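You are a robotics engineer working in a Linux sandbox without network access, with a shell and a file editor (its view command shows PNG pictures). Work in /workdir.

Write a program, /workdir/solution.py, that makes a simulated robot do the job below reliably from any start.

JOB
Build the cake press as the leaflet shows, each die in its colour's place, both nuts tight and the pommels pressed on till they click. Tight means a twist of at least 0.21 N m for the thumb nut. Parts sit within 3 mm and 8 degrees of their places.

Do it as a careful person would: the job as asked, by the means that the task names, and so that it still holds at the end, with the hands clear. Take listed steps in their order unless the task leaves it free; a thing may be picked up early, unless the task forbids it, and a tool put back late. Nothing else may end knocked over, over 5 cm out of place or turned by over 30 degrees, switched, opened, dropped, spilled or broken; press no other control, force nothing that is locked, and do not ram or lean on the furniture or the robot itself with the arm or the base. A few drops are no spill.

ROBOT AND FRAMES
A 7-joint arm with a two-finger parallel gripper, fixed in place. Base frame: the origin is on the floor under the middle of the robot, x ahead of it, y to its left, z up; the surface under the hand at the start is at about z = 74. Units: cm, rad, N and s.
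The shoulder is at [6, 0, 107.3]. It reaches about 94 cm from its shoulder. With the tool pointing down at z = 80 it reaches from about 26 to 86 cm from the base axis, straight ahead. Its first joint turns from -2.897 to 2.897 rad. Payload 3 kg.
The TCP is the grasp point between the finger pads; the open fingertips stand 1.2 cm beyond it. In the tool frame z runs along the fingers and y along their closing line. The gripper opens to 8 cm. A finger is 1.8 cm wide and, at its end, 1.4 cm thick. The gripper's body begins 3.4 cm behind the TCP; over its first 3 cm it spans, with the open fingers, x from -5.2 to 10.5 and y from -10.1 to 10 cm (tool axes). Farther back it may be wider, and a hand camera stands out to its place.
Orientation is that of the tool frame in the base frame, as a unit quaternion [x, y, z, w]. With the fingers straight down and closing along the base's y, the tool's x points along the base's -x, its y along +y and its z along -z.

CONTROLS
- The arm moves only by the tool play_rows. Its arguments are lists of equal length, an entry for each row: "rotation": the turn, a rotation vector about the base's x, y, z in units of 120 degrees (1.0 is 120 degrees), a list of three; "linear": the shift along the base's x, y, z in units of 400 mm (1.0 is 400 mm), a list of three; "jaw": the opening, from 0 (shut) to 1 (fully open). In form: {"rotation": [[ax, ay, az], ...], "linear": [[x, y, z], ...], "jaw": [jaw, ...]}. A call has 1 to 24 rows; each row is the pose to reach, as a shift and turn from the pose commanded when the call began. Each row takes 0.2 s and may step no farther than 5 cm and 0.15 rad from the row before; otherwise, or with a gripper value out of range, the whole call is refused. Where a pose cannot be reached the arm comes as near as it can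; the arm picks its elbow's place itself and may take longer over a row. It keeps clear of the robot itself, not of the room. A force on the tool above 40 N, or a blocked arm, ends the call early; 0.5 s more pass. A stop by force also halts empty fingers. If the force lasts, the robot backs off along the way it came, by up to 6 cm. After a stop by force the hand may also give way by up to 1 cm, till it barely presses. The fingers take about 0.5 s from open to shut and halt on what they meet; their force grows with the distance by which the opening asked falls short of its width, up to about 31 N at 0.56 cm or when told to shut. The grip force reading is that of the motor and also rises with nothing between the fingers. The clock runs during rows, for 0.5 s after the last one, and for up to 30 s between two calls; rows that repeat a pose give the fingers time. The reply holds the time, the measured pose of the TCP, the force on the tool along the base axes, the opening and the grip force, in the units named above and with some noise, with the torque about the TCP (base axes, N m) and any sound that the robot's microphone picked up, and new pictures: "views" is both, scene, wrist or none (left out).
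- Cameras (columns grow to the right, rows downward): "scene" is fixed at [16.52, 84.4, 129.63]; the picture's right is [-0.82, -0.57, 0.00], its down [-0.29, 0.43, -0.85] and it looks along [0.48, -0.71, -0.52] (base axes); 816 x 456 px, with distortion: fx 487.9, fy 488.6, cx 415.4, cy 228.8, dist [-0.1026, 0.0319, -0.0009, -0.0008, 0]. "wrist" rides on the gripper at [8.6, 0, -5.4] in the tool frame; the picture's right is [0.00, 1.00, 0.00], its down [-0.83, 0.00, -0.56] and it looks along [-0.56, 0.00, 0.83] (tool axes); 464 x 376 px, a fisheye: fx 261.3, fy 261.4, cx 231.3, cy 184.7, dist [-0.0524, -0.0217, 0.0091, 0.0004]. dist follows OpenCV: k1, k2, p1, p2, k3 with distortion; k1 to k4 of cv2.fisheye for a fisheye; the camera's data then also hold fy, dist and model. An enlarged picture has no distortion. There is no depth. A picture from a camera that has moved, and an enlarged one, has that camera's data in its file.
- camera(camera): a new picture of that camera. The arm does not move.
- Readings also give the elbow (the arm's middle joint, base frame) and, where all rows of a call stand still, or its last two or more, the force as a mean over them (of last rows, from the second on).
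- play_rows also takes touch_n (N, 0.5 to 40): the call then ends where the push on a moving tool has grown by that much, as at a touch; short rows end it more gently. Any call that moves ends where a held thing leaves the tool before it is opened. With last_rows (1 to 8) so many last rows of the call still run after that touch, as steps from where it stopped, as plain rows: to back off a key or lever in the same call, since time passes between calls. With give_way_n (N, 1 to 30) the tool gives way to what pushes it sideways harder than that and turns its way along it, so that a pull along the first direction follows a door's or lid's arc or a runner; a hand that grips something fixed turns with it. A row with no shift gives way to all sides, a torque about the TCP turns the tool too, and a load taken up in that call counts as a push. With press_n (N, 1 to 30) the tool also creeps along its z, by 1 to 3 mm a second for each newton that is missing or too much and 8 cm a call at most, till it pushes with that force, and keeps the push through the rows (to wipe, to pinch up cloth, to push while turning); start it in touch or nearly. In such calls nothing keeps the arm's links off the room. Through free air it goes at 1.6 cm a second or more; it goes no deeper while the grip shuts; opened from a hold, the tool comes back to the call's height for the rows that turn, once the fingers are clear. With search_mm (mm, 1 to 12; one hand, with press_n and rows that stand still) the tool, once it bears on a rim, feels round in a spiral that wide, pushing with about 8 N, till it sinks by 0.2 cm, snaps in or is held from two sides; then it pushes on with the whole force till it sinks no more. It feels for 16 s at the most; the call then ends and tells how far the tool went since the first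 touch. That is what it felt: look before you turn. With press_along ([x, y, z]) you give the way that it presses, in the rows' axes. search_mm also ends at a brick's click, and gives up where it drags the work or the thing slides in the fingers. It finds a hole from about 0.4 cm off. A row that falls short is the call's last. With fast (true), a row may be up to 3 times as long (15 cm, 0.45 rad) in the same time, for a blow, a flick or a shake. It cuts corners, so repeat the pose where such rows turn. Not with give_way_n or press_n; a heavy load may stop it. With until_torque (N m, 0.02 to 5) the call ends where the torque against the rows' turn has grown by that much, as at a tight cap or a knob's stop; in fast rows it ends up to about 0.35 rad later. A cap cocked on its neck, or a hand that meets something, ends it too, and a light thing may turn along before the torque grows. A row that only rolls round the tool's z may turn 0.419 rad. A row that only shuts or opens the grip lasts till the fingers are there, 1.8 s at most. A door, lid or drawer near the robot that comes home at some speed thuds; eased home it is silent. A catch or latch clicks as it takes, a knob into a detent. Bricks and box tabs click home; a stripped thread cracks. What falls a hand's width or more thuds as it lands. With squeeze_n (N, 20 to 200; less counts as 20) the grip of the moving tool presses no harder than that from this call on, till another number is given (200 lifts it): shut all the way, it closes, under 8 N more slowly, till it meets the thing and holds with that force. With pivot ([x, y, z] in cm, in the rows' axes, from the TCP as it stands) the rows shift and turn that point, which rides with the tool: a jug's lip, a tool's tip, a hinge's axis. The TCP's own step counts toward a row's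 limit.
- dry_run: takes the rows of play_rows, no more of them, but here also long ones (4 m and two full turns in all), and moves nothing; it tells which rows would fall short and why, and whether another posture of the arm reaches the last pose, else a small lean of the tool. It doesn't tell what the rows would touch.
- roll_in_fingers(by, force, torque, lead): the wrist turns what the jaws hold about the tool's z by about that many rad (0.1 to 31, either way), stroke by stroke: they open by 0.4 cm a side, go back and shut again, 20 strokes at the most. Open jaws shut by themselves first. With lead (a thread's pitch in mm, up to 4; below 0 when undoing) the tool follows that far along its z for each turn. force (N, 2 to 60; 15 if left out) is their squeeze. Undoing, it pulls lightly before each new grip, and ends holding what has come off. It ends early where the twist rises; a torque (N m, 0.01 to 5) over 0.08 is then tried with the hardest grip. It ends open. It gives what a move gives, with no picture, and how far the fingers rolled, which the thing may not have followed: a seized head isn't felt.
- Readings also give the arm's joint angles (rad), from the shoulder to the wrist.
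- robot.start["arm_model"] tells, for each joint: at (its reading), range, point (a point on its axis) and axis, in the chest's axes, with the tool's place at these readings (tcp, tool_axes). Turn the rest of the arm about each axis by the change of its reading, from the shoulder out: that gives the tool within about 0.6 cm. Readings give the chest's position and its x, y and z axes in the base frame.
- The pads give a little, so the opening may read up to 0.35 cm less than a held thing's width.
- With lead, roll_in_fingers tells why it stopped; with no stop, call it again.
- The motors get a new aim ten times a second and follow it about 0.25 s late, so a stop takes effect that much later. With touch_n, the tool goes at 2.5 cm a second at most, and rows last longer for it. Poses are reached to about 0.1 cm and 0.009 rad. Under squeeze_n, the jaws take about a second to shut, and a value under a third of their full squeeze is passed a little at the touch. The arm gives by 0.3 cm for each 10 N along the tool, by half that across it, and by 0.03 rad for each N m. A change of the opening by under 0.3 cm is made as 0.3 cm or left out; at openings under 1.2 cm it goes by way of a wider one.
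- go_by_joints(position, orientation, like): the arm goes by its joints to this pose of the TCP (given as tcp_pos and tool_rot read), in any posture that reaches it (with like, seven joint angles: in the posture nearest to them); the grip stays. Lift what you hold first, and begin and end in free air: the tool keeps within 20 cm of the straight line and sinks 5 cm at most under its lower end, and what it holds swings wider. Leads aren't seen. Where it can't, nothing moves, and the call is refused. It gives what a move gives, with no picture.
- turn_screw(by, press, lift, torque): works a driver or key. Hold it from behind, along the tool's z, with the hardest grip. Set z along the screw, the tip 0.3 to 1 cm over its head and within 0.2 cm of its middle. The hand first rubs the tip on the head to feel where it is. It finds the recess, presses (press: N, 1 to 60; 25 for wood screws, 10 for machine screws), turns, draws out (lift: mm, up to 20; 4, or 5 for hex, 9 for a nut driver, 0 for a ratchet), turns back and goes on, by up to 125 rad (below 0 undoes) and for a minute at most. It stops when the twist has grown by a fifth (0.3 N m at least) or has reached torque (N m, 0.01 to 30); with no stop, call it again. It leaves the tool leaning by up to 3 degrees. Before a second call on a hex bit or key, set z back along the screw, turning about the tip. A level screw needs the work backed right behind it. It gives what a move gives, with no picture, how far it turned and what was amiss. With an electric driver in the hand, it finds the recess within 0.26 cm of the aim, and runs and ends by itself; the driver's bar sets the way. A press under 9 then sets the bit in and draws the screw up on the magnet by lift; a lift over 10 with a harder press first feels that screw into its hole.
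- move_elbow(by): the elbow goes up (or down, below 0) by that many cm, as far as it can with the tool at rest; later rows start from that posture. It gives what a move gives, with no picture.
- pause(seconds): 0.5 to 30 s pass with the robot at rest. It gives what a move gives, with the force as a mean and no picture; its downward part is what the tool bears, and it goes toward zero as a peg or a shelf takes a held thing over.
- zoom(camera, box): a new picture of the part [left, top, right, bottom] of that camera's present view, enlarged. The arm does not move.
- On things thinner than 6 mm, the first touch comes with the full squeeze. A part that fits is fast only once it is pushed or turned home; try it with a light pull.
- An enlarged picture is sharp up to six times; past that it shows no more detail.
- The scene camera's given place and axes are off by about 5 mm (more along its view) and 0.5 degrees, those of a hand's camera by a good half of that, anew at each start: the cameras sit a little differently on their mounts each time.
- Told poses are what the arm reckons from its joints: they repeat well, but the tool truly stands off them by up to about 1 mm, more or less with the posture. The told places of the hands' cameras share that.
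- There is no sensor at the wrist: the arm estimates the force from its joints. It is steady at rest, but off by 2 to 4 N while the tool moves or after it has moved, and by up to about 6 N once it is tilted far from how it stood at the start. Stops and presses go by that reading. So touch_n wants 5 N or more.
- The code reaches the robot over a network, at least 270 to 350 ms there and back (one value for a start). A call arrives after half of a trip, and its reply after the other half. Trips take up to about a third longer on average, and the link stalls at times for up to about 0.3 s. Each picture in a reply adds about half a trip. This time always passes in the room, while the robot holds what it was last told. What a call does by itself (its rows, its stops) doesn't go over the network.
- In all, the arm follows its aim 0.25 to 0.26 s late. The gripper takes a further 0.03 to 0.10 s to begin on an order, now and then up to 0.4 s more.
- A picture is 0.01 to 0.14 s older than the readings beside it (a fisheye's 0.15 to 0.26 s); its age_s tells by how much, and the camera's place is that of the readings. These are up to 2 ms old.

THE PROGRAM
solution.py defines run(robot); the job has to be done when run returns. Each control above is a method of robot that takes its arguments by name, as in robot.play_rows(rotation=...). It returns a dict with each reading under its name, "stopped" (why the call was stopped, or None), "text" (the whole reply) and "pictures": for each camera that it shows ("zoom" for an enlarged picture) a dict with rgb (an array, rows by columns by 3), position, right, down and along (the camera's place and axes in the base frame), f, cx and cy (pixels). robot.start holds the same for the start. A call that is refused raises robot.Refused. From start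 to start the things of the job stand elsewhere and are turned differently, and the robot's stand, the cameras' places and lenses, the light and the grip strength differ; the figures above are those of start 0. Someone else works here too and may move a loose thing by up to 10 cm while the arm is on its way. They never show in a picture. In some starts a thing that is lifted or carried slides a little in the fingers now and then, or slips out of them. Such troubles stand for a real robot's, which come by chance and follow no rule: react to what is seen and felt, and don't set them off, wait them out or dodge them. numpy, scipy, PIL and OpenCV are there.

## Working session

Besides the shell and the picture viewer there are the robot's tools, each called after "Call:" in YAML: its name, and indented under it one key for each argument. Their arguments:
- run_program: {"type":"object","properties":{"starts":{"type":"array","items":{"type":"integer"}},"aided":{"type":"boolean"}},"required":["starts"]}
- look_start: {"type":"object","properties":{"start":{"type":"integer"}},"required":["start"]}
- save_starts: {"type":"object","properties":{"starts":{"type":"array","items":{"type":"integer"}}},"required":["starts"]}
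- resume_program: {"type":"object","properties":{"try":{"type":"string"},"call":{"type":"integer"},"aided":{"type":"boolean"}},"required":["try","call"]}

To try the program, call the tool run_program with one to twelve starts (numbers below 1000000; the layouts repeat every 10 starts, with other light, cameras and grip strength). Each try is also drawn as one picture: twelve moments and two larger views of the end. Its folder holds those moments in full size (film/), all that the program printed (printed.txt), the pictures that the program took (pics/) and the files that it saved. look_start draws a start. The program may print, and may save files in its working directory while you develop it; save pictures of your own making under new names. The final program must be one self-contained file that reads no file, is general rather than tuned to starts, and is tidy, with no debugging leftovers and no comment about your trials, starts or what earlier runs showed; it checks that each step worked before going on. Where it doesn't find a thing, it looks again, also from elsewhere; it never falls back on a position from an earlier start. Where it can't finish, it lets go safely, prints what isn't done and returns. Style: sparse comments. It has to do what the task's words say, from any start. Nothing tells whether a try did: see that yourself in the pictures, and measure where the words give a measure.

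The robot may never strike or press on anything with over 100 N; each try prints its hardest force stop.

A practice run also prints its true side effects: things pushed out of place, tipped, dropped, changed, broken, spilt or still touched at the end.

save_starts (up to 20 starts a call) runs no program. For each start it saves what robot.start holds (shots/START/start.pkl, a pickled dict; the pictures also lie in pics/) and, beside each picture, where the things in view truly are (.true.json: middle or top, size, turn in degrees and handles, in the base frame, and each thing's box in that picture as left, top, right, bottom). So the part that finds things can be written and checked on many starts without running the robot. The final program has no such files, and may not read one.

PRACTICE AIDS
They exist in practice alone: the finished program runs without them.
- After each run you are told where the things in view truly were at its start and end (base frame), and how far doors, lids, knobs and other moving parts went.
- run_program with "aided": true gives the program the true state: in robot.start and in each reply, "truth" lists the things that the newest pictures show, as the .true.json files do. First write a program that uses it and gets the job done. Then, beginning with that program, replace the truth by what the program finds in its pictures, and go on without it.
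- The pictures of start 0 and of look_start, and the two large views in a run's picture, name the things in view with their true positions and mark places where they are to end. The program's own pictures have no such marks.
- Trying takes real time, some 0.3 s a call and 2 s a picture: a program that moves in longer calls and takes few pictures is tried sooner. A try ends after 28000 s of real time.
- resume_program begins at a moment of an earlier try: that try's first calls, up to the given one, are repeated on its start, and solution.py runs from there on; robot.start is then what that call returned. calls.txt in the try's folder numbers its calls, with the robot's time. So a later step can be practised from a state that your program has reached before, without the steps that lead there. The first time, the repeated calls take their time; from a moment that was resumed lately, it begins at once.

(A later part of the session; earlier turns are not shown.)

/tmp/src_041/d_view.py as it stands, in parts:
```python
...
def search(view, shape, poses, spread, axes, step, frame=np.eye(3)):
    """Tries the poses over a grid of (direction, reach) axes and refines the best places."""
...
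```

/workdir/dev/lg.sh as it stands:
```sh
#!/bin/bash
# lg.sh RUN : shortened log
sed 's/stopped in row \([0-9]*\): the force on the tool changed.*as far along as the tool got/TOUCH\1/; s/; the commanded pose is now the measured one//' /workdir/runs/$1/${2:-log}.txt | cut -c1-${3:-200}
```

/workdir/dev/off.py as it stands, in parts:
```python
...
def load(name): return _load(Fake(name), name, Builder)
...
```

Call:
run_program:
  starts: [41,42,43,47,48,40]
  aided: true

```text
start 41: the program ran to its end; ended at 2164 s after 974 calls; force stops 0; side effects: none; picture: runs/041_start41/film.png
truly, at the start (base frame, cm): press base middle [63.5, -7.5, 79.1], turned -89.0 degrees; bed plate middle [74.5, -5.5, 75.6], turned -86.0 degrees; guide bar middle [46.9, -5.1, 74.5], turned 71.0 degrees; yellow pattern die middle [76.9, 34.3, 74.8], turned 44.0 degrees; forming tube middle [71.8, 20.6, 75.7], turned -16.0 degrees; plunger middle [53.0, -26.2, 78.6], turned 8.0 degrees; guide bush middle [40.2, -23.6, 74.9], turned 70.0 degrees; red pattern die middle [35.0, 8.6, 74.8], turned 151.0 degrees; forming tube middle [83.1, 24.2, 75.7], turned -32.0 degrees; plunger middle [64.8, -36.8, 78.6], turned -84.0 degrees; guide bush middle [59.3, -39.0, 74.9], turned 175.0 degrees; green pattern die middle [47.5, 29.3, 74.8], turned 143.0 degrees; forming tube middle [56.2, 17.4, 75.7], turned 160.0 degrees; plunger middle [73.5, -26.5, 78.6], turned -158.0 degrees; guide bush middle [54.2, -49.3, 74.9], turned -26.0 degrees; black pommel middle [67.1, -30.2, 75.4], turned -97.0 degrees
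truly, at the end (base frame, cm): press base middle [63.5, -7.5, 79.1], turned -89.0 degrees; bed plate middle [63.4, -7.6, 76.0], turned 91.0 degrees; guide bar middle [63.4, -7.6, 82.3], turned 92.0 degrees; forming tube middle [63.2, 0.3, 77.3], turned -60.0 degrees; plunger middle [63.5, -7.6, 81.9], turned 66.0 degrees; guide bush middle [63.5, -7.5, 82.8], turned 148.0 degrees; forming tube middle [63.7, -15.3, 77.3], turned 48.0 degrees; plunger middle [63.2, 0.3, 81.8], turned -48.0 degrees; guide bush middle [63.2, 0.3, 82.8], turned -98.0 degrees; forming tube middle [63.4, -7.5, 77.3], turned 141.0 degrees; plunger middle [63.7, -15.3, 81.8], turned -119.0 degrees; guide bush middle [54.2, -49.3, 74.9], turned -26.0 degrees; black pommel middle [67.1, -30.2, 75.4], turned -97.0 degrees; black pommel middle [73.3, -40.1, 75.4], turned 109.0 degrees; black pommel middle [60.3, -48.7, 75.4], turned -34.0 degrees; thumb nut middle [64.9, 32.8, 74.8], turned 160.0 degrees
Try 1: the part slipped out of the fingers.
Try 1: the part slipped out of the fingers.
Try 1: the part slipped out of the fingers.
Try 1: the part slipped out of the fingers.
Try 2: the green die was not seen on its seat.
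Try 1: the part slipped out of the fingers.
Try 1: the part slipped out of the fingers.
Try 2: the tube was not seen on its seat.
Try 3: there is no free place for the tube.
Try 1: the part slipped out of the fingers.
Try 1: the part slipped out of the fingers.
Try 2: the plunger was not seen on its seat.
Try 1: the part slipped out of the fingers.
Try 2: the grasp missed the plunger.
Try 1: the part slipped out of the fingers.
Try 1: the part slipped out of the fingers.
Try 2: the guide bar was not seen on its seat.
Try 1: the part slipped out of the fingers.
Try 2: the bush was not seen on its seat.
Try 1: the part slipped out of the fingers.
Try 2: the bush was not seen on its seat.
Try 1: the arm was stopped: it fell short.
Try 2: the arm was stopped: it fell short.
Try 3: the arm was stopped: it fell short.
Try 4: the arm was stopped: it fell short.
Try 5: the arm was stopped: it fell short.
Try 6: the arm was stopped: it fell short.
Try 7: the arm was stopped: it fell short.
Try 8: the arm was stopped: it fell short.
Try 9: the arm was stopped: it fell short.
Stopped, as 9 tries failed. Not fitted: bush, thumb nut, thumb nut, pommel, pommel, pommel.

start 42: the program ran to its end; ended at 2129 s after 989 calls; force stops 0; side effects: none; picture: runs/041_start42/film.png
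truly, at the start (base frame, cm): press base middle [62.3, 9.5, 79.1], turned -93.0 degrees; bed plate middle [75.8, 6.9, 75.6], turned -94.0 degrees; guide bar middle [42.9, 2.6, 74.5], turned -138.0 degrees; yellow pattern die middle [56.1, 30.7, 74.8], turned -41.0 degrees; forming tube middle [54.2, 39.5, 75.7], turned -90.0 degrees; plunger middle [61.4, -34.0, 78.6], turned 150.0 degrees; guide bush middle [70.2, -37.0, 74.9], turned 102.0 degrees; red pattern die middle [76.0, 47.3, 74.8], turned 78.0 degrees; forming tube middle [68.0, 32.8, 75.7], turned 164.0 degrees; plunger middle [53.8, -19.1, 78.6], turned 85.0 degrees; guide bush middle [63.4, -15.0, 74.9], turned -100.0 degrees; green pattern die middle [58.7, 49.5, 74.8], turned -158.0 degrees; forming tube middle [49.4, 22.9, 75.7], turned 179.0 degrees; plunger middle [77.0, -34.0, 78.6], turned 77.0 degrees; guide bush middle [42.0, -13.8, 74.9], turned 94.0 degrees; black pommel middle [38.1, -21.3, 75.4], turned -25.0 degrees
truly, at the end (base frame, cm): press base middle [62.3, 9.5, 79.1], turned -93.0 degrees; bed plate middle [62.3, 9.5, 76.0], turned -93.0 degrees; guide bar middle [62.3, 9.6, 82.3], turned -93.0 degrees; forming tube middle [61.8, 1.7, 77.3], turned -96.0 degrees; plunger middle [62.8, 17.3, 81.8], turned -144.0 degrees; guide bush middle [70.2, -37.0, 74.9], turned 102.0 degrees; forming tube middle [62.8, 17.3, 77.3], turned -163.0 degrees; plunger middle [62.2, 9.5, 81.8], turned -74.0 degrees; guide bush middle [62.3, 9.5, 82.8], turned 134.0 degrees; forming tube middle [62.2, 9.5, 77.3], turned 98.0 degrees; plunger middle [61.8, 1.7, 81.8], turned -152.0 degrees; guide bush middle [62.8, 17.3, 82.8], turned 117.0 degrees; black pommel middle [38.1, -21.3, 75.4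], turned -25.0 degrees; black pommel middle [51.4, -26.6, 75.4], turned 41.0 degrees; black pommel middle [66.6, -26.4, 75.4], turned 112.0 degrees; thumb nut middle [70.1, 40.3, 74.8], turned -52.0 degrees
Try 1: the part slipped out of the fingers.
Try 1: the part slipped out of the fingers.
Try 1: the part slipped out of the fingers.
Try 1: the part slipped out of the fingers.
Try 2: the green die is no longer where it was seen.
Try 1: the part slipped out of the fingers.
Try 1: the part slipped out of the fingers.
Try 1: the part slipped out of the fingers.
Try 1: the part slipped out of the fingers.
Try 2: the plunger was not seen on its seat.
Try 1: the part slipped out of the fingers.
Try 1: the part slipped out of the fingers.
Try 1: the part slipped out of the fingers.
Try 2: the guide bar was not seen on its seat.
Try 1: the part slipped out of the fingers.
Try 1: the part slipped out of the fingers.
Try 1: the arm was stopped: it fell short.
Try 2: the arm was stopped: it fell short.
Try 3: the arm was stopped: it fell short.
Try 4: the arm was stopped: it fell short.
Try 5: the arm was stopped: it fell short.
Try 6: the arm was stopped: it fell short.
Try 7: the arm was stopped: it fell short.
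Try 8: the arm was stopped: it fell short.
Try 9: the arm was stopped: it fell short.
Stopped, as 9 tries failed. Not fitted: bush, thumb nut, thumb nut, pommel, pommel, pommel.

start 43: the program ran to its end; ended at 12639 s after 4044 calls; force stops 2, the hardest at 40 N; side effects: cp knob0 on the floor; picture: runs/041_start43/film.png
truly, at the start (base frame, cm): press base middle [55.9, 7.7, 79.1], turned 13.0 degrees; bed plate middle [81.3, 5.5, 75.6], turned -96.0 degrees; guide bar middle [52.0, -21.5, 74.5], turned -174.0 degrees; yellow pattern die middle [62.8, 33.9, 74.8], turned -13.0 degrees; forming tube middle [62.5, 22.6, 75.7], turned 51.0 degrees; plunger middle [87.0, -16.9, 78.6], turned -44.0 degrees; guide bush middle [70.6, -5.4, 74.9], turned 130.0 degrees; red pattern die middle [77.7, 34.2, 74.8], turned 122.0 degrees; forming tube middle [51.1, 30.3, 75.7], turned -109.0 degrees; plunger middle [91.1, -25.8, 78.6], turned 8.0 degrees; guide bush middle [72.5, -24.5, 74.9], turned -38.0 degrees; green pattern die middle [70.7, 23.4, 74.8], turned 90.0 degrees; forming tube middle [70.8, 43.4, 75.7], turned -155.0 degrees; plunger middle [78.1, -17.4, 78.6], turned -108.0 degrees; guide bush middle [71.4, -40.8, 74.9], turned 127.0 degrees; black pommel middle [59.2, -11.3, 75.4], turned -13.0 degrees
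truly, at the end (base frame, cm): 
Try 1: the part slipped out of the fingers.
Try 2: the bed plate was not seen on its seat.
Try 1: the part slipped out of the fingers.
Try 1: the part slipped out of the fingers.
Try 1: the part slipped out of the fingers.
Try 2: the tube was not seen on its seat.
Try 1: the part slipped out of the fingers.
Try 1: the part slipped out of the fingers.
Try 1: the part slipped out of the fingers.
Try 2: the plunger was not seen on its seat.
Try 1: the part slipped out of the fingers.
Try 2: the plunger was not seen on its seat.
Try 1: the part slipped out of the fingers.
Try 1: the part slipped out of the fingers.
Try 1: the part slipped out of the fingers.
Try 1: the part slipped out of the fingers.
Try 2: the thumb nut was not seen on its seat.
Try 1: the part slipped out of the fingers.
Try 1: the part slipped out of the fingers.
Try 1: the part slipped out of the fingers.
Try 2: the pommel is no longer where it was seen.
Try 3: the pommel is no longer where it was seen.
Try 4: the pommel is no longer where it was seen.
Try 5: the pommel is no longer where it was seen.
Try 1: the pommel is no longer where it was seen.
Try 2: no pommel was found.
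Try 3: no pommel was found.
Try 4: no pommel was found.
Try 5: no pommel was found.
Try 6: no pommel was found.
Try 7: no pommel was found.
Try 8: no pommel was found.
Try 9: no pommel was found.
Stopped, as 9 tries failed. Not fitted: pommel.

start 47: the program ran to its end; ended at 507 s after 268 calls; force stops 0; side effects: none; picture: runs/041_start47/film.png
truly, at the start (base frame, cm): press base middle [67.3, 9.4, 79.1], turned -88.0 degrees; bed plate middle [79.4, 17.4, 75.6], turned -96.0 degrees; guide bar middle [50.3, 7.7, 74.5], turned 121.0 degrees; yellow pattern die middle [51.9, 44.8, 74.8], turned -170.0 degrees; forming tube middle [48.5, 27.7, 75.7], turned -87.0 degrees; plunger middle [55.5, -14.2, 78.6], turned 4.0 degrees; guide bush middle [62.2, -11.9, 74.9], turned -176.0 degrees; red pattern die middle [78.4, 39.3, 74.8], turned -163.0 degrees; forming tube middle [41.5, 43.5, 75.7], turned 143.0 degrees; plunger middle [77.2, -10.8, 78.6], turned 44.0 degrees; guide bush middle [48.2, -21.7, 74.9], turned -54.0 degrees; green pattern die middle [59.9, 54.3, 74.8], turned 174.0 degrees; forming tube middle [69.6, 37.4, 75.7], turned 176.0 degrees; plunger middle [70.2, -20.8, 78.6], turned -102.0 degrees; guide bush middle [57.8, -24.2, 74.9], turned 68.0 degrees; black pommel middle [71.9, -28.5, 75.4], turned -39.0 degrees
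truly, at the end (base frame, cm): press base middle [67.3, 9.4, 79.1], turned -88.0 degrees; bed plate middle [67.4, 9.4, 76.0], turned -88.0 degrees; guide bar middle [50.3, 7.7, 74.5], turned 121.0 degrees; yellow pattern die middle [67.1, 17.2, 76.4], turned -158.0 degrees; forming tube middle [48.5, 27.7, 75.7], turned -87.0 degrees; plunger middle [55.5, -14.2, 78.6], turned 4.0 degrees; guide bush middle [62.2, -11.9, 74.9], turned -176.0 degrees; red pattern die middle [67.4, 9.4, 76.4], turned -156.0 degrees; forming tube middle [41.5, 43.5, 75.7], turned 143.0 degrees; plunger middle [77.2, -10.8, 78.6], turned 44.0 degrees; guide bush middle [48.2, -21.7, 74.9], turned -54.0 degrees; green pattern die middle [59.9, 54.3, 74.8], turned 174.0 degrees; forming tube middle [69.6, 37.4, 75.7], turned 176.0 degrees; plunger middle [70.2, -20.8, 78.6], turned -102.0 degrees; guide bush middle [57.8, -24.2, 74.9], turned 68.0 degrees; black pommel middle [71.9, -28.5, 75.4], turned -39.0 degrees
Try 1: the part slipped out of the fingers.
Try 1: the part slipped out of the fingers.
Try 2: the yellow die was not seen on its seat.
Try 3: the yellow die is no longer where it was seen.
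Try 1: the arm was stopped: it fell short.
Try 2: the arm was stopped: it fell short.
Try 3: the arm was stopped: it fell short.
Try 4: the arm was stopped: it fell short.
Try 5: the arm was stopped: it fell short.
Try 6: the arm was stopped: it fell short.
Try 7: the arm was stopped: it fell short.
Try 8: the arm was stopped: it fell short.
Try 9: the arm was stopped: it fell short.
Stopped, as 9 tries failed. Not fitted: green die, tube, tube, tube, plunger, plunger, plunger, guide bar, bush, bush, bush, thumb nut, thumb nut, pommel, pommel, pommel.

start 48: the program ran to its end; ended at 2485 s after 1106 calls; force stops 0; side effects: none; picture: runs/041_start48/film.png
truly, at the start (base frame, cm): press base middle [62.7, 12.2, 79.1], turned -89.0 degrees; bed plate middle [77.5, 11.2, 75.6], turned -99.0 degrees; guide bar middle [53.5, 10.0, 74.5], turned -90.0 degrees; yellow pattern die middle [44.6, 0.2, 74.8], turned -146.0 degrees; forming tube middle [44.0, 49.3, 75.7], turned 75.0 degrees; plunger middle [74.0, -14.7, 78.6], turned 90.0 degrees; guide bush middle [80.2, -9.8, 74.9], turned 115.0 degrees; red pattern die middle [59.4, 52.6, 74.8], turned 127.0 degrees; forming tube middle [81.5, 37.4, 75.7], turned 29.0 degrees; plunger middle [46.4, -9.9, 78.6], turned 70.0 degrees; guide bush middle [75.5, -32.2, 74.9], turned -138.0 degrees; green pattern die middle [43.2, 34.6, 74.8], turned 77.0 degrees; forming tube middle [67.4, 43.5, 75.7], turned 43.0 degrees; plunger middle [65.4, -17.6, 78.6], turned -111.0 degrees; guide bush middle [67.8, -27.1, 74.9], turned 142.0 degrees; black pommel middle [41.7, -19.8, 75.4], turned 156.0 degrees
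truly, at the end (base frame, cm): press base middle [62.7, 12.2, 79.1], turned -89.0 degrees; bed plate middle [62.6, 12.2, 76.0], turned -89.0 degrees; guide bar middle [62.8, 12.1, 82.3], turned -89.0 degrees; forming tube middle [62.6, 19.9, 77.3], turned -114.0 degrees; plunger middle [62.6, 20.0, 81.9], turned 81.0 degrees; guide bush middle [62.7, 12.1, 82.8], turned -109.0 degrees; forming tube middle [62.7, 4.3, 77.3], turned 141.0 degrees; plunger middle [62.7, 12.2, 81.9], turned 100.0 degrees; guide bush middle [75.5, -32.2, 74.9], turned -138.0 degrees; forming tube middle [62.7, 12.2, 77.3], turned -138.0 degrees; plunger middle [62.7, 4.3, 81.9], turned 32.0 degrees; guide bush middle [62.6, 19.9, 82.8], turned 141.0 degrees; black pommel middle [41.7, -19.8, 75.4], turned 156.0 degrees; black pommel middle [58.1, -28.6, 75.4], turned -140.0 degrees; black pommel middle [77.7, -24.5, 75.4], turned -8.0 degrees; thumb nut middle [59.5, 42.1, 74.8], turned -84.0 degrees
Try 1: the red die is no longer where it was seen.
Try 2: the part slipped out of the fingers.
Try 1: the part slipped out of the fingers.
Try 1: the part slipped out of the fingers.
Try 1: the part slipped out of the fingers.
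Try 2: the tube was not seen on its seat.
Try 1: the part slipped out of the fingers.
Try 1: the part slipped out of the fingers.
Try 1: the part slipped out of the fingers.
Try 2: the part slipped out of the fingers.
Try 1: the part slipped out of the fingers.
Try 2: the plunger was not seen on its seat.
Try 1: the part slipped out of the fingers.
Try 1: the part slipped out of the fingers.
Try 2: the bush was not seen on its seat.
Try 3: the bush is no longer where it was seen.
Try 4: the part slipped out of the fingers.
Try 1: the part slipped out of the fingers.
Try 2: there is no free place for the bush.
Try 3: the part slipped out of the fingers.
Try 4: the bush is no longer where it was seen.
Try 1: the arm was stopped: it fell short.
Try 2: the arm was stopped: it fell short.
Try 3: the arm was stopped: it fell short.
Try 4: the arm was stopped: it fell short.
Try 5: the arm was stopped: it fell short.
Try 6: the arm was stopped: it fell short.
Try 7: the arm was stopped: it fell short.
Try 8: the arm was stopped: it fell short.
Try 9: the arm was stopped: it fell short.
Stopped, as 9 tries failed. Not fitted: bush, thumb nut, thumb nut, pommel, pommel, pommel.

start 40: the program ran to its end; ended at 2977 s after 1300 calls; force stops 0; side effects: none; picture: runs/041_start40/film.png
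truly, at the start (base frame, cm): press base middle [59.4, 6.4, 79.1], turned -95.0 degrees; bed plate middle [73.3, 0.0, 75.6], turned -87.0 degrees; guide bar middle [48.0, 5.4, 74.5], turned 83.0 degrees; yellow pattern die middle [39.5, 42.5, 74.8], turned 155.0 degrees; forming tube middle [52.6, 36.4, 75.7], turned -101.0 degrees; plunger middle [65.3, -23.6, 78.6], turned 165.0 degrees; guide bush middle [55.3, -27.7, 74.9], turned -119.0 degrees; red pattern die middle [79.7, 43.9, 74.8], turned 19.0 degrees; forming tube middle [63.1, 30.3, 75.7], turned 12.0 degrees; plunger middle [59.8, -15.5, 78.6], turned 20.0 degrees; guide bush middle [80.3, -11.4, 74.9], turned -107.0 degrees; green pattern die middle [33.5, 16.7, 74.8], turned -57.0 degrees; forming tube middle [62.5, 39.7, 75.7], turned 26.0 degrees; plunger middle [48.2, -33.9, 78.6], turned 166.0 degrees; guide bush middle [50.7, -16.2, 74.9], turned -150.0 degrees; black pommel middle [76.6, -25.6, 75.4], turned -15.0 degrees
truly, at the end (base frame, cm): press base middle [59.4, 6.5, 79.1], turned -95.0 degrees; bed plate middle [59.3, 6.4, 76.0], turned -95.0 degrees; guide bar middle [59.4, 6.5, 82.3], turned 85.0 degrees; forming tube middle [60.0, 14.2, 77.3], turned 73.0 degrees; plunger middle [60.0, 14.2, 81.9], turned -26.0 degrees; guide bush middle [58.7, -1.2, 82.7], turned 152.0 degrees; forming tube middle [59.3, 6.5, 77.3], turned -7.0 degrees; plunger middle [59.3, 6.5, 81.8], turned 14.0 degrees; guide bush middle [60.1, 14.2, 82.7], turned 14.0 degrees; forming tube middle [58.6, -1.3, 77.3], turned 62.0 degrees; plunger middle [58.7, -1.3, 81.9], turned -150.0 degrees; guide bush middle [59.4, 6.5, 82.7], turned -114.0 degrees; black pommel middle [59.3, 6.5, 86.7], turned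 -100.0 degrees; black pommel middle [79.2, -33.9, 75.4], turned 112.0 degrees; black pommel middle [67.4, -39.9, 75.4], turned 117.0 degrees; thumb nut middle [58.2, -7.0, 83.6], turned -54.0 degrees
Try 1: the part slipped out of the fingers.
Try 2: the red die was not seen on its seat.
Try 1: the part slipped out of the fingers.
Try 1: the part slipped out of the fingers.
Try 1: the part slipped out of the fingers.
Try 1: the part slipped out of the fingers.
Try 1: the part slipped out of the fingers.
Try 1: the part slipped out of the fingers.
Try 1: the part slipped out of the fingers.
Try 2: the plunger was not seen on its seat.
Try 1: the part slipped out of the fingers.
Try 1: the part slipped out of the fingers.
Try 2: the bush was not seen on its seat.
Try 1: the part slipped out of the fingers.
Try 1: the part slipped out of the fingers.
Try 2: the arm was stopped: it fell short.
Try 1: the part slipped out of the fingers.
Try 1: the arm was stopped: it fell short.
Try 2: the arm was stopped: it fell short.
Try 3: the arm was stopped: it fell short.
Try 4: the arm was stopped: it fell short.
Try 5: the arm was stopped: it fell short.
Try 6: the arm was stopped: it fell short.
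Try 7: the arm was stopped: it fell short.
Try 8: the arm was stopped: it fell short.
Try 9: the arm was stopped: it fell short.
Stopped, as 9 tries failed. Not fitted: pommel, pommel.
```

```bash
cd /workdir; for s in 47 41; do echo == $s; dev/lg.sh 041_start$s log 220 | grep -n -B8 -m1 "fell short" ; n=$(dev/lg.sh 041_start$s log 220 | grep -m1 "fell short" | cut -d' ' -f1 | tr -d '#'); awk -v n=$n '{k=substr($1,2)+0} k>=n-6 && k<=n+4' runs/041_start$s/raw.txt | cut -c1-420; done
```

```text
== 47
120-#232 again yellow die 0.826 [42.779 -7.848 74.833] 0
121-#235 sight yellow die 0.904 [0.052 0.051 0.017] [-0 0 0] [15 0 -0]
122-#238 grip 4.27 25.8
123-#240 hold yellow die 0.894 [0.065 0.009 2.028] [0.018 0.002 -0.002] [-0.136 0.441 -0] 4.27
124-#243 hold yellow die 0.883 [0.076 0.005 2.025] [0.011 -0.004 -0.003] [0.038 0.018 -0] 4.27
125-#246 lowered yellow die 0.044 [0.033 0.009 0.044] [1.9 0.8 -1.8]
126-#249 seated yellow die 0.835 [0.013 0.051 0.009]
127-#249 STEP state03.pkl
128:#250 TROUBLE the arm was stopped: it fell short
#244 play_rows 5 {} 469.8 [67.17 17.13 78.79] [1.1 1.2 -1.8] 4.27 25.8 [2.686 -0.923 -2.342 1.801 -0.906 0.833 1.674] None
#245 play_rows 5 {'touch_n': 6} 471.6 [67.12 17.12 78.16] [0.6 -0.2 -0.2] 4.27 26.2 [2.662 -0.96 -2.311 1.794 -0.958 0.848 1.689] None
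#246 play_rows 11 {'touch_n': 6} 474.1 [67.16 17.15 77.71] [1.9 0.8 -1.8] 4.27 25.9 [2.667 -0.969 -2.316 1.787 -0.965 0.846 1.693] stopped in row 9: the force on the tool changed by as much as was asked; the commanded pose now lies on the row's line, as far along as the tool got
#247 play_rows 4 {} 475.9 [67.16 17.15 77.71] [1.7 0.7 -2.2] 5.47 0 [2.667 -0.969 -2.316 1.787 -0.965 0.846 1.693] None
#248 play_rows 4 {'touch_n': 12} 477.5 [67.13 17.17 79.17] [1.6 -0.7 -2.9] 5.47 0 [2.651 -0.944 -2.293 1.799 -0.949 0.864 1.686] None
#249 zoom 0 {'camera': 'wrist'} None
#250 play_rows 16 {} 482 [57.02 43.02 98.43] [0.3 0.1 -1.6] 5.47 0.1 [2.859 -1.258 -1.573 1.593 -1.262 1.566 0.799] None
#251 play_rows 6 {'touch_n': 8} 484 [57.1 42.88 100.51] [3.1 -0.1 -0.2] 5.47 0 [2.855 -1.152 -1.62 1.587 -1.155 1.518 0.778] None
#252 play_rows 5 {} 485.6 [57.09 42.9 100.61] [1 0.4 -2.1] 7.97 0 [2.855 -1.152 -1.618 1.585 -1.155 1.52 0.77] None
#253 play_rows 6 {'touch_n': 8} 487.4 [57.18 42.86 102.29] [0 0.7 -0.2] 7.97 0 [2.859 -1.183 -1.56 1.562 -1.187 1.581 0.784] None
#254 play_rows 5 {} 488.6 [57.18 42.88 102.32] [0.9 0.4 -0.4] 7.97 0.1 [2.859 -1.166 -1.574 1.562 -1.169 1.566 0.77] None
== 41
504-#915 grip 2.45 42.8
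505-#917 hold bush 0.977 [0.022 0.004 2.292] [0.015 0.008 -0.008] [0.119 -0.052 -0] 2.45
506-#920 hold bush 0.918 [0.011 0.002 2.299] [-0.011 -0.001 0.006] [0.06 -0.007 0] 2.45
507-#920 target bush 0.9 [-0.013 0.217 0.012] [-0.181 -0.12 -0.014] 38.265
508-#924 lowered bush 1.101 [0.006 -0.004 1.101] [-2.3 0.2 0.5]
509-#925 searched 0.072 [0.086 0.058 0.072] stopped in row 3: it sank and bears again, or is held from two sides
510-#928 seated bush 0.694 [-0.064 0.091 0.102]
511-#928 STEP state13.pkl
512:#932 TROUBLE the arm was stopped: it fell short
#926 play_rows 4 {} 2070.6 [63.26 0.27 84.15] [-0.2 -0.4 -0.9] 3.64 0.1 [-2.208 -0.721 2.194 2.073 0.845 0.805 -1.21] None
#927 play_rows 4 {'touch_n': 12} 2072.2 [63.25 0.28 85.72] [-1.2 2 -4.1] 3.64 0.1 [-2.183 -0.695 2.159 2.079 0.817 0.826 -1.194] None
#928 zoom 0 {'camera': 'wrist'} None
#929 play_rows 15 {} 2076.9 [48 -42.92 101.01] [-0.6 -0.6 -0.7] 3.64 0 [-2.765 -0.747 1.74 1.899 0.794 1.218 -0.506] None
#930 move_elbow 0 {'by': 25} 2078.5 [47.96 -42.92 100.96] [-1 -1.5 -1] 3.64 0.1 [-2.855 -0.524 1.923 1.925 0.557 1.087 -0.367] None
#931 zoom 0 {'camera': 'wrist'} None
#932 play_rows 7 {} 2081.1 [50.58 -45.53 99.39] [-1.2 0.2 -2] 4.15 0 [-2.857 -1.134 1.604 1.731 1.145 1.471 -0.661] None
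#933 play_rows 6 {'touch_n': 8} 2083.2 [50.56 -45.52 101.88] [-1.1 0.4 -2.7] 4.15 0 [-2.859 -1.105 1.578 1.705 1.11 1.503 -0.648] None
#934 play_rows 3 {} 2085.1 [47.81 -42.91 101.02] [-2.5 -0.4 -0.1] 8.01 0 [-2.737 -1.101 1.531 1.874 1.11 1.463 -0.656] None
#935 move_elbow 0 {'by': 25} 2086.9 [47.83 -42.94 101.02] [-1.5 0.2 0.6] 8.01 0 [-2.857 -0.518 1.925 1.929 0.548 1.084 -0.36] None
#936 zoom 0 {'camera': 'wrist'} None
```

```bash
cd /workdir; cat > /tmp/flip.py <<'E'
import re,glob,sys,numpy as np
def rows(f):
    for l in open(f):
        m=re.search(r'\} ([\d.]+) \[([^\]]*)\] \[[^\]]*\] [\d.]+ [-\d.]+ \[([^\]]*)\]',l)
        if m: yield int(l.split()[0][1:]), l.split()[1], np.array(m.group(2).split(),float), np.array(m.group(3).split(),float), l
if __name__=='__main__':
  for f in sorted(glob.glob('/workdir/runs/0[234]*/raw.txt')):
    R=list(rows(f))
    if not R: continue
    q=np.array([r[3] for r in R]); big=np.abs(q[:,2])>1.6
    print(f.split('/')[3], len(R), 'max|q1| %.2f max|q3| %.2f'%(np.abs(q[:,0]).max(),np.abs(q[:,2]).max()), 'n big',big.sum(), 'first',R[big.argmax()][0] if big.any() else None, 'short', sum('short' in r[4] for r in R))
E
python /tmp/flip.py | tail -75
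```

```text
020_start0 9 max|q1| 0.90 max|q3| 1.04 n big 0 first None short 0
021_start0 2 max|q1| 0.77 max|q3| 0.76 n big 0 first None short 0
022_start1 386 max|q1| 1.08 max|q3| 0.78 n big 0 first None short 0
022_start2 396 max|q1| 1.10 max|q3| 0.91 n big 0 first None short 0
022_start3 410 max|q1| 2.10 max|q3| 1.83 n big 2 first 24 short 0
022_start5 399 max|q1| 0.98 max|q3| 0.92 n big 0 first None short 0
023_start1 226 max|q1| 2.87 max|q3| 2.19 n big 11 first 280 short 0
024_start4 667 max|q1| 1.04 max|q3| 0.87 n big 0 first None short 0
024_start6 409 max|q1| 1.79 max|q3| 0.76 n big 0 first None short 0
024_start7 423 max|q1| 0.99 max|q3| 0.77 n big 0 first None short 0
026_start9 33 max|q1| 0.68 max|q3| 0.46 n big 0 first None short 0
027_start14 392 max|q1| 1.07 max|q3| 0.80 n big 0 first None short 0
027_start16 465 max|q1| 1.71 max|q3| 1.01 n big 0 first None short 0
027_start19 280 max|q1| 0.86 max|q3| 0.69 n big 0 first None short 0
027_start8 362 max|q1| 1.02 max|q3| 0.90 n big 0 first None short 0
028_start20 79 max|q1| 0.84 max|q3| 0.61 n big 0 first None short 0
028_start21 64 max|q1| 0.10 max|q3| 0.15 n big 0 first None short 0
028_start22 433 max|q1| 1.02 max|q3| 0.65 n big 0 first None short 0
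028_start23 497 max|q1| 1.13 max|q3| 0.98 n big 0 first None short 0
028_start24 229 max|q1| 1.08 max|q3| 0.88 n big 0 first None short 0
028_start25 89 max|q1| 0.96 max|q3| 0.81 n big 0 first None short 0
028_start27 65 max|q1| 0.84 max|q3| 0.64 n big 0 first None short 0
028_start29 199 max|q1| 1.11 max|q3| 0.75 n big 0 first None short 0
029_start20 414 max|q1| 2.68 max|q3| 2.83 n big 74 first 504 short 0
029_start21 572 max|q1| 2.87 max|q3| 2.68 n big 215 first 490 short 0
029_start24 261 max|q1| 1.23 max|q3| 0.83 n big 0 first None short 0
029_start25 170 max|q1| 1.12 max|q3| 0.88 n big 0 first None short 0
029_start27 586 max|q1| 2.61 max|q3| 2.65 n big 13 first 490 short 0
029_start29 483 max|q1| 0.90 max|q3| 0.68 n big 0 first None short 0
030_start30 467 max|q1| 1.04 max|q3| 0.74 n big 0 first None short 0
030_start31 506 max|q1| 1.70 max|q3| 1.05 n big 0 first None short 0
030_start32 330 max|q1| 1.04 max|q3| 0.93 n big 0 first None short 0
030_start33 485 max|q1| 2.27 max|q3| 2.84 n big 43 first 29 short 0
030_start34 524 max|q1| 2.87 max|q3| 2.75 n big 163 first 511 short 0
030_start35 552 max|q1| 2.81 max|q3| 2.84 n big 14 first 564 short 0
030_start36 510 max|q1| 2.64 max|q3| 1.10 n big 0 first None short 0
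030_start37 493 max|q1| 1.30 max|q3| 0.95 n big 0 first None short 0
030_start38 521 max|q1| 2.34 max|q3| 2.86 n big 27 first 638 short 0
030_start39 496 max|q1| 0.87 max|q3| 0.98 n big 0 first None short 0
031_start31 1043 max|q1| 2.85 max|q3| 2.81 n big 93 first 1399 short 0
031_start32 74 max|q1| 1.01 max|q3| 0.64 n big 0 first None short 0
031_start36 271 max|q1| 1.94 max|q3| 0.88 n big 0 first None short 0
031_start37 537 max|q1| 0.98 max|q3| 0.77 n big 0 first None short 0
033_start33 379 max|q1| 2.07 max|q3| 1.79 n big 2 first 29 short 0
033_start35 670 max|q1| 1.11 max|q3| 0.91 n big 0 first None short 0
033_start36 273 max|q1| 1.95 max|q3| 0.79 n big 0 first None short 0
033_start37 262 max|q1| 2.25 max|q3| 2.49 n big 6 first 126 short 0
033_start38 389 max|q1| 1.01 max|q3| 0.75 n big 0 first None short 0
034_start36 137 max|q1| 1.22 max|q3| 1.19 n big 0 first None short 0
035_start38 84 max|q1| 1.30 max|q3| 1.05 n big 0 first None short 0
036_start33 98 max|q1| 0.98 max|q3| 0.78 n big 0 first None short 0
037_start41 414 max|q1| 0.97 max|q3| 0.82 n big 0 first None short 0
037_start42 233 max|q1| 1.41 max|q3| 0.54 n big 0 first None short 0
037_start44 908 max|q1| 2.85 max|q3| 2.72 n big 45 first 884 short 0
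037_start45 1061 max|q1| 2.85 max|q3| 2.84 n big 24 first 811 short 0
037_start47 913 max|q1| 1.39 max|q3| 1.03 n big 0 first None short 0
037_start49 551 max|q1| 1.23 max|q3| 0.83 n big 0 first None short 0
038_start41 50 max|q1| 1.21 max|q3| 0.77 n big 0 first None short 0
039_start42 56 max|q1| 1.35 max|q3| 0.68 n big 0 first None short 0
040_start47 78 max|q1| 2.73 max|q3| 2.75 n big 30 first 70 short 0
041_start40 880 max|q1| 2.87 max|q3| 2.77 n big 223 first 853 short 0
041_start41 628 max|q1| 2.86 max|q3| 2.30 n big 26 first 911 short 0
041_start42 664 max|q1| 2.86 max|q3| 2.81 n big 47 first 900 short 0
041_start43 2122 max|q1| 2.86 max|q3| 2.38 n big 11 first 25 short 0
041_start47 171 max|q1| 2.86 max|q3| 2.85 n big 22 first 229 short 0
041_start48 723 max|q1| 2.86 max|q3| 2.85 n big 98 first 841 short 0
```

```bash
cd /workdir; cat > /tmp/flip2.py <<'E'
exec(open('/tmp/flip.py').read().split("if __name__")[0])
np.set_printoptions(precision=2,suppress=True,linewidth=200)
for run in sys.argv[1:]:
    R=list(rows(f'/workdir/runs/{run}/raw.txt')); q=np.array([r[3] for r in R]); i=(np.abs(q[:,2])>1.6).argmax()
    print(run)
    for r in R[max(i-4,0):i+5]: print('  ',r[0],r[1],r[4].split()[2],r[2],'r=%.0f'%np.hypot(r[2][0]-6,r[2][1]),r[3])
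E
python /tmp/flip2.py 041_start40 041_start41 041_start42 041_start47 041_start48 041_start43 030_start33 023_start1 033_start37; grep -rn "go_by_joints\|move_elbow" runs/*/raw.txt | awk '{print $2}' | sort | uniq -c
```

```text
041_start40
   846 play_rows 8 [41.44 -2.55 78.94] r=36 [-0.75  0.28  0.53  2.66  0.59  0.56 -2.61]
   847 play_rows 18 [ 35.95  -0.17 100.99] r=30 [-0.83 -1.04  0.83  2.85  0.74  1.24 -0.6 ]
   848 move_elbow 0 [ 35.97  -0.14 101.01] r=30 [-0.83 -1.04  0.83  2.85  0.74  1.24 -0.6 ]
   852 play_rows 12 [40.66 -0.62 86.51] r=35 [-1.3  -0.87  1.53  2.78  1.25  0.94  0.35]
   853 play_rows 14 [40.7  -0.66 79.67] r=35 [-1.54 -0.85  1.86  2.73  1.48  0.81  0.22]
   855 play_rows 1 [40.69 -0.64 79.67] r=35 [-1.54 -0.85  1.86  2.73  1.48  0.81  0.21]
   856 play_rows 9 [40.72 -0.61 75.47] r=35 [-1.67 -0.92  2.04  2.67  1.63  0.79  0.13]
   857 play_rows 4 [40.73 -0.62 75.47] r=35 [-1.67 -0.92  2.04  2.67  1.63  0.79  0.13]
   858 play_rows 4 [40.71 -0.61 76.98] r=35 [-1.63 -0.89  1.98  2.69  1.58  0.79  0.16]
041_start41
   903 move_elbow 0 [ 36.03   0.22 101.02] r=30 [-0.85 -1.07  0.85  2.85  0.76  1.27 -0.63]
   907 play_rows 5 [ 45.05   0.17 101.05] r=39 [-1.09 -0.79  1.05  2.6   0.74  1.13 -0.58]
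   909 play_rows 5 [ 36.02   0.28 101.01] r=30 [-0.84 -1.06  0.85  2.85  0.76  1.26 -0.62]
   910 play_rows 7 [44.59  0.07 86.5 ] r=39 [-1.42 -0.42  1.58  2.72  0.83  0.58 -0.84]
   911 play_rows 17 [44.65  0.13 78.31] r=39 [-1.98 -0.52  2.22  2.63  1.18  0.44 -1.09]
   913 play_rows 1 [44.65  0.12 78.41] r=39 [-1.97 -0.52  2.21  2.63  1.17  0.44 -1.09]
   914 play_rows 4 [44.66  0.18 76.34] r=39 [-2.04 -0.58  2.3   2.59  1.26  0.45 -1.16]
   915 play_rows 4 [44.66  0.19 76.37] r=39 [-2.04 -0.58  2.3   2.59  1.26  0.45 -1.16]
   916 play_rows 4 [44.64  0.19 77.91] r=39 [-1.98 -0.54  2.23  2.62  1.19  0.45 -1.1 ]
041_start42
   895 play_rows 8 [45.57 17.35 77.17] r=43 [-0.71  0.65  0.87  2.58  0.03  0.21 -1.79]
   897 play_rows 24 [45.54 17.32 75.71] r=43 [-0.67  0.68  0.82  2.57  0.02  0.18 -1.8 ]
   898 play_rows 4 [45.54 17.32 75.71] r=43 [-0.67  0.68  0.82  2.57  0.02  0.18 -1.8 ]
   899 play_rows 8 [46.03 15.56 79.03] r=43 [-0.82  0.6   0.94  2.59  0.04  0.28 -1.81]
   900 play_rows 15 [ 37.23  14.28 101.13] r=34 [-2.16  0.66  2.57  2.77 -0.4   0.99  0.32]
   901 move_elbow 0 [ 37.22  14.29 101.09] r=34 [-2.25  0.63  2.66  2.78 -0.33  0.96  0.26]
   905 play_rows 12 [44.72 17.22 86.59] r=42 [-1.96 -0.06  2.4   2.67 -0.07  0.41  1.3 ]
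   906 play_rows 14 [44.71 17.3  79.64] r=42 [-2.08 -0.32  2.62  2.63  0.4   0.24  0.97]
   908 play_rows 1 [44.61 17.5  79.71] r=42 [-2.08 -0.32  2.62  2.63  0.39  0.24  0.95]
041_start47
   224 play_rows 11 [42.76 -8.06 77.33] r=38 [ 1.57  1.24 -1.    2.6   0.66  0.53 -1.52]
   226 play_rows 24 [42.74 -8.02 75.72] r=38 [ 1.54  1.26 -0.96  2.57  0.68  0.51 -1.51]
   227 play_rows 4 [42.75 -8.   75.72] r=38 [ 1.54  1.26 -0.96  2.57  0.68  0.51 -1.51]
   228 play_rows 8 [43.08 -5.   78.03] r=37 [ 1.64  1.23 -1.03  2.58  0.62  0.62 -1.47]
   229 play_rows 19 [ 35.37  -6.33 101.12] r=30 [ 1.97  1.17 -2.21  2.83  0.85  1.37 -0.7 ]
   230 move_elbow 0 [ 35.38  -6.34 101.1 ] r=30 [ 2.66  0.77 -2.85  2.9   0.24  1.   -0.19]
   233 play_rows 7 [42.74 -7.81 86.47] r=38 [ 2.1   0.09 -2.27  2.8   0.18  0.41 -0.38]
   234 play_rows 17 [42.76 -7.8  78.01] r=38 [ 2.17 -0.34 -2.57  2.7  -0.87  0.24  0.37]
   236 play_rows 1 [42.78 -7.74 78.03] r=38 [ 2.15 -0.34 -2.55  2.7  -0.89  0.25  0.39]
041_start48
   836 play_rows 4 [44.6  -4.93 76.96] r=39 [ 0.39  0.36 -0.35  2.65  0.98  0.21 -1.97]
   838 play_rows 11 [43.79 -3.58 81.21] r=38 [ 1.31  0.8  -1.02  2.41  0.01  0.95 -0.86]
   839 play_rows 8 [43.8  -3.58 79.12] r=38 [ 1.26  0.83 -0.96  2.4   0.03  0.92 -0.85]
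   840 play_rows 6 [44.82 -1.81 80.55] r=39 [ 1.29  0.81 -0.98  2.36  0.02  0.98 -0.84]
   841 play_rows 15 [ 35.89  -2.71 101.  ] r=30 [ 2.33  0.96 -2.4   2.86  0.64  1.18 -0.52]
   842 move_elbow 0 [ 35.92  -2.69 101.02] r=30 [ 2.69  0.79 -2.76  2.89  0.31  1.02 -0.25]
   845 play_rows 5 [ 44.95  -2.74 100.97] r=39 [ 2.35  0.52 -2.42  2.64  0.41  0.95 -0.3 ]
   847 play_rows 5 [ 35.86  -2.65 100.98] r=30 [ 2.33  0.95 -2.41  2.86  0.64  1.17 -0.52]
   848 play_rows 3 [ 35.87  -2.07 100.96] r=30 [ 2.35  0.96 -2.4   2.86  0.64  1.17 -0.52]
041_start43
   17 play_rows 8 [44.54  5.31 94.62] r=39 [ 1.   -0.42 -0.92  2.71 -0.5   0.76  0.36]
   19 play_rows 7 [62.13  9.39 94.62] r=57 [ 1.1   0.39 -0.98  2.11  0.42  0.86 -0.29]
   21 play_rows 7 [ 53.3    7.29 107.66] r=48 [ 1.22 -0.39 -0.98  2.28 -0.36  1.11  0.28]
   23 play_rows 8 [ 48.62   4.   103.6 ] r=43 [ 1.22 -0.64 -1.04  2.47 -0.61  1.12 -0.36]
   25 play_rows 9 [56.71  4.84 94.66] r=51 [ 1.8  -0.62 -1.66  2.29 -0.78  0.96 -1.09]
   27 play_rows 9 [64.56  7.42 99.62] r=59 [ 2.06 -0.8  -1.71  1.94 -0.86  1.22 -1.84]
   29 play_rows 8 [53.46  6.84 94.62] r=48 [ 1.73 -0.91 -1.52  2.36 -1.04  1.15 -2.43]
   31 play_rows 24 [ 39.24 -18.51 108.19] r=38 [ 0.53 -0.75 -0.9   2.44 -0.49  1.39 -0.3 ]
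   32 play_rows 8 [ 32.31 -22.94 111.79] r=35 [ 0.18 -0.75 -0.72  2.43 -0.4   1.51  0.43]
030_start33
   21 play_rows 8 [43.87  5.32 94.66] r=38 [ 0.89 -0.4  -0.8   2.73 -0.43  0.74  0.31]
   23 play_rows 6 [61.3   9.51 94.58] r=56 [ 1.01  0.31 -0.87  2.15  0.32  0.82 -0.21]
   25 play_rows 7 [ 52.59   7.35 107.6 ] r=47 [ 1.06 -0.36 -0.84  2.31 -0.3   1.09  0.23]
   27 play_rows 8 [ 47.89   4.08 103.61] r=42 [ 1.08 -0.58 -0.93  2.51 -0.52  1.06 -0.43]
   29 play_rows 9 [55.99  4.96 94.63] r=50 [ 1.8  -0.41 -1.69  2.33 -0.56  0.84 -1.23]
   31 play_rows 9 [63.83  7.52 99.63] r=58 [ 2.06 -0.66 -1.77  1.99 -0.72  1.13 -1.91]
   33 play_rows 8 [52.62  6.92 94.65] r=47 [ 1.69 -0.75 -1.51  2.4  -0.92  1.03 -2.49]
   35 play_rows 24 [ 38.72 -18.27 108.89] r=37 [ 0.42 -0.7  -0.81  2.45 -0.43  1.37 -0.36]
   36 play_rows 8 [ 31.85 -22.61 112.7 ] r=34 [ 0.07 -0.72 -0.63  2.42 -0.34  1.51  0.38]
023_start1
   275 play_rows 4 [34.49  8.41 95.82] r=30 [ 1.06 -1.14 -1.02  3.03 -1.12  1.04 -0.07]
   276 play_rows 13 [ 34.42   8.43 101.8 ] r=30 [ 1.07 -1.25 -0.83  2.96 -0.92  1.21 -0.11]
   277 play_rows 14 [ 40.43  24.17 108.93] r=42 [ 1.32 -0.69 -0.72  2.6  -0.34  0.87  1.2 ]
   278 move_elbow 0 [ 40.46  24.14 108.94] r=42 [ 0.99 -0.57 -0.43  2.61 -0.04  0.83  0.98]
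   280 play_rows 24 [44.71 27.19 87.23] r=47 [ 2.86 -0.39 -2.17  2.76  0.47 -0.54 -2.51]
   281 play_rows 10 [44.91 27.24 86.78] r=47 [ 2.86 -0.43 -2.17  2.75  0.47 -0.57 -2.66]
   282 play_rows 20 [45.03 27.24 86.43] r=48 [ 2.87 -0.44 -2.19  2.74  0.46 -0.56 -2.68]
   284 play_rows 6 [45.18 27.24 86.26] r=48 [ 2.86 -0.46 -2.18  2.74  0.47 -0.57 -2.75]
   285 play_rows 9 [45.39 27.27 85.98] r=48 [ 2.86 -0.48 -2.17  2.72  0.51 -0.57 -2.81]
033_start37
   119 move_elbow 0 [ 35.95  -0.5  101.01] r=30 [-0.56 -0.86  0.57  2.88  0.48  1.08 -0.39]
   122 play_rows 12 [40.77 -0.54 86.49] r=35 [-1.1  -0.3   1.24  2.85  0.65  0.48  0.75]
   123 play_rows 3 [40.81 -0.63 85.04] r=35 [-1.22 -0.23  1.36  2.85  0.61  0.41  0.77]
   125 play_rows 3 [40.91 -0.54 86.46] r=35 [-1.11 -0.31  1.26  2.85  0.66  0.49  0.74]
   126 play_rows 19 [40.85 -0.48 77.14] r=35 [-2.25 -0.38  2.49  2.73  1.14  0.25  0.38]
   128 play_rows 1 [40.87 -0.49 77.26] r=35 [-2.21 -0.38  2.46  2.73  1.15  0.26  0.37]
   129 play_rows 4 [40.87 -0.45 75.29] r=35 [-2.19 -0.49  2.47  2.68  1.35  0.31  0.23]
   130 play_rows 4 [40.85 -0.44 75.29] r=35 [-2.19 -0.49  2.47  2.68  1.34  0.31  0.23]
   131 play_rows 4 [40.87 -0.48 76.78] r=35 [-2.14 -0.44  2.4   2.71  1.25  0.31  0.3 ]
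    680 move_elbow
```

```bash
cd /workdir; ls dev; python - <<'E'
import pickle,glob
f=sorted(glob.glob('/workdir/shots/*/start.pkl'))[0]
d=pickle.load(open(f,'rb'))
print({k:v for k,v in d['arm_model'].items()})
E
dev/lg.sh 041_start43 log 200 | grep -n "INJECT\|TRUTH\|TROUBLE\|STEP" | tail -30
```

```text
base.py
build.sh
cal1.py
cal2.py
common.py
cover.py
d1.py
d2.py
d3.py
d4.py
det1.py
det2.py
dims.py
ed.py
final.py
fk.py
harness.py
lg.sh
mont.py
off.py
pics.py
prof.py
raw.py
refit.py
sheet.py
show.py
st1.py
state.py
stats.py
strayset.py
t_drop.py
t_fine.py
t_job.py
t_reach.py
t_stress.py
t_survey.py
t_torture.py
t_x.py
v1.py
{'at': [-0.12689, -0.44384, -0.28501, 2.73528, -0.16319, 0.84264, -0.27768], 'range': [[-2.86234, 2.86234], [-1.72788, 1.72788], [-2.86234, 2.86234], [0.10472, 3.03687], [-2.86234, 2.86234], [-0.57596, 3.12414], [-3.64774, 2.07694]], 'point': [[6.0, 0.0, 0.0], [6.0, 0.0, 0.0], [-7.46, 1.72, 28.54], [-0.66, -1.49, 31.94], [31.73, -12.07, 12.41], [31.73, -12.07, 12.41], [40.18, -14.47, 1.69]], 'axis': [[0.0, 0.0, 1.0], [0.1265, 0.992, 0.0], [-0.426, 0.0543, 0.9031], [0.3733, 0.9198, 0.1208], [0.717, -0.2035, -0.6667], [0.2727, 0.9621, -0.0004], [-0.0016, 0.0001, -1.0]], 'slides': [False, False, False, False, False, False, False], 'tcp': [40.16, -14.47, -8.31], 'tool_axes': [[-1.0, -0.0016, 0.0016], [-0.0016, 1.0, 0.0001], [-0.0016, 0.0001, -1.0]]}
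507:#1038 INJECT at [42.156 8.006 88.367]
508:#1041 TRUTH []
509:#1041 TROUBLE the part slipped out of the fingers
511:#1044 TROUBLE the thumb nut was not seen on its seat
552:#1133 STEP state15.pkl
556:#1143 INJECT at [67.832 16.727 87.437]
557:#1146 TRUTH []
558:#1146 TROUBLE the part slipped out of the fingers
595:#1225 STEP state16.pkl
599:#1235 INJECT at [57.522 1.965 89.388]
600:#1238 TRUTH [[[24.8 -15.9 1.5] 180]]
601:#1238 TROUBLE the part slipped out of the fingers
759:#1374 STEP state17.pkl
939:#1543 INJECT at [51.325 -3.836 85.611]
940:#1546 TRUTH []
941:#1546 TROUBLE the part slipped out of the fingers
1630:#2224 TROUBLE the pommel is no longer where it was seen
1731:#2315 TROUBLE the pommel is no longer where it was seen
1832:#2406 TROUBLE the pommel is no longer where it was seen
1931:#2499 TROUBLE the pommel is no longer where it was seen
2150:#2799 STEP state18.pkl
2173:#2810 TROUBLE the pommel is no longer where it was seen
2342:#2959 TROUBLE no pommel was found
2515:#3119 TROUBLE no pommel was found
2686:#3273 TROUBLE no pommel was found
2865:#3434 TROUBLE no pommel was found
3047:#3596 TROUBLE no pommel was found
3215:#3740 TROUBLE no pommel was found
3388:#3899 TROUBLE no pommel was found
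3553:#4042 TROUBLE no pommel was found
```

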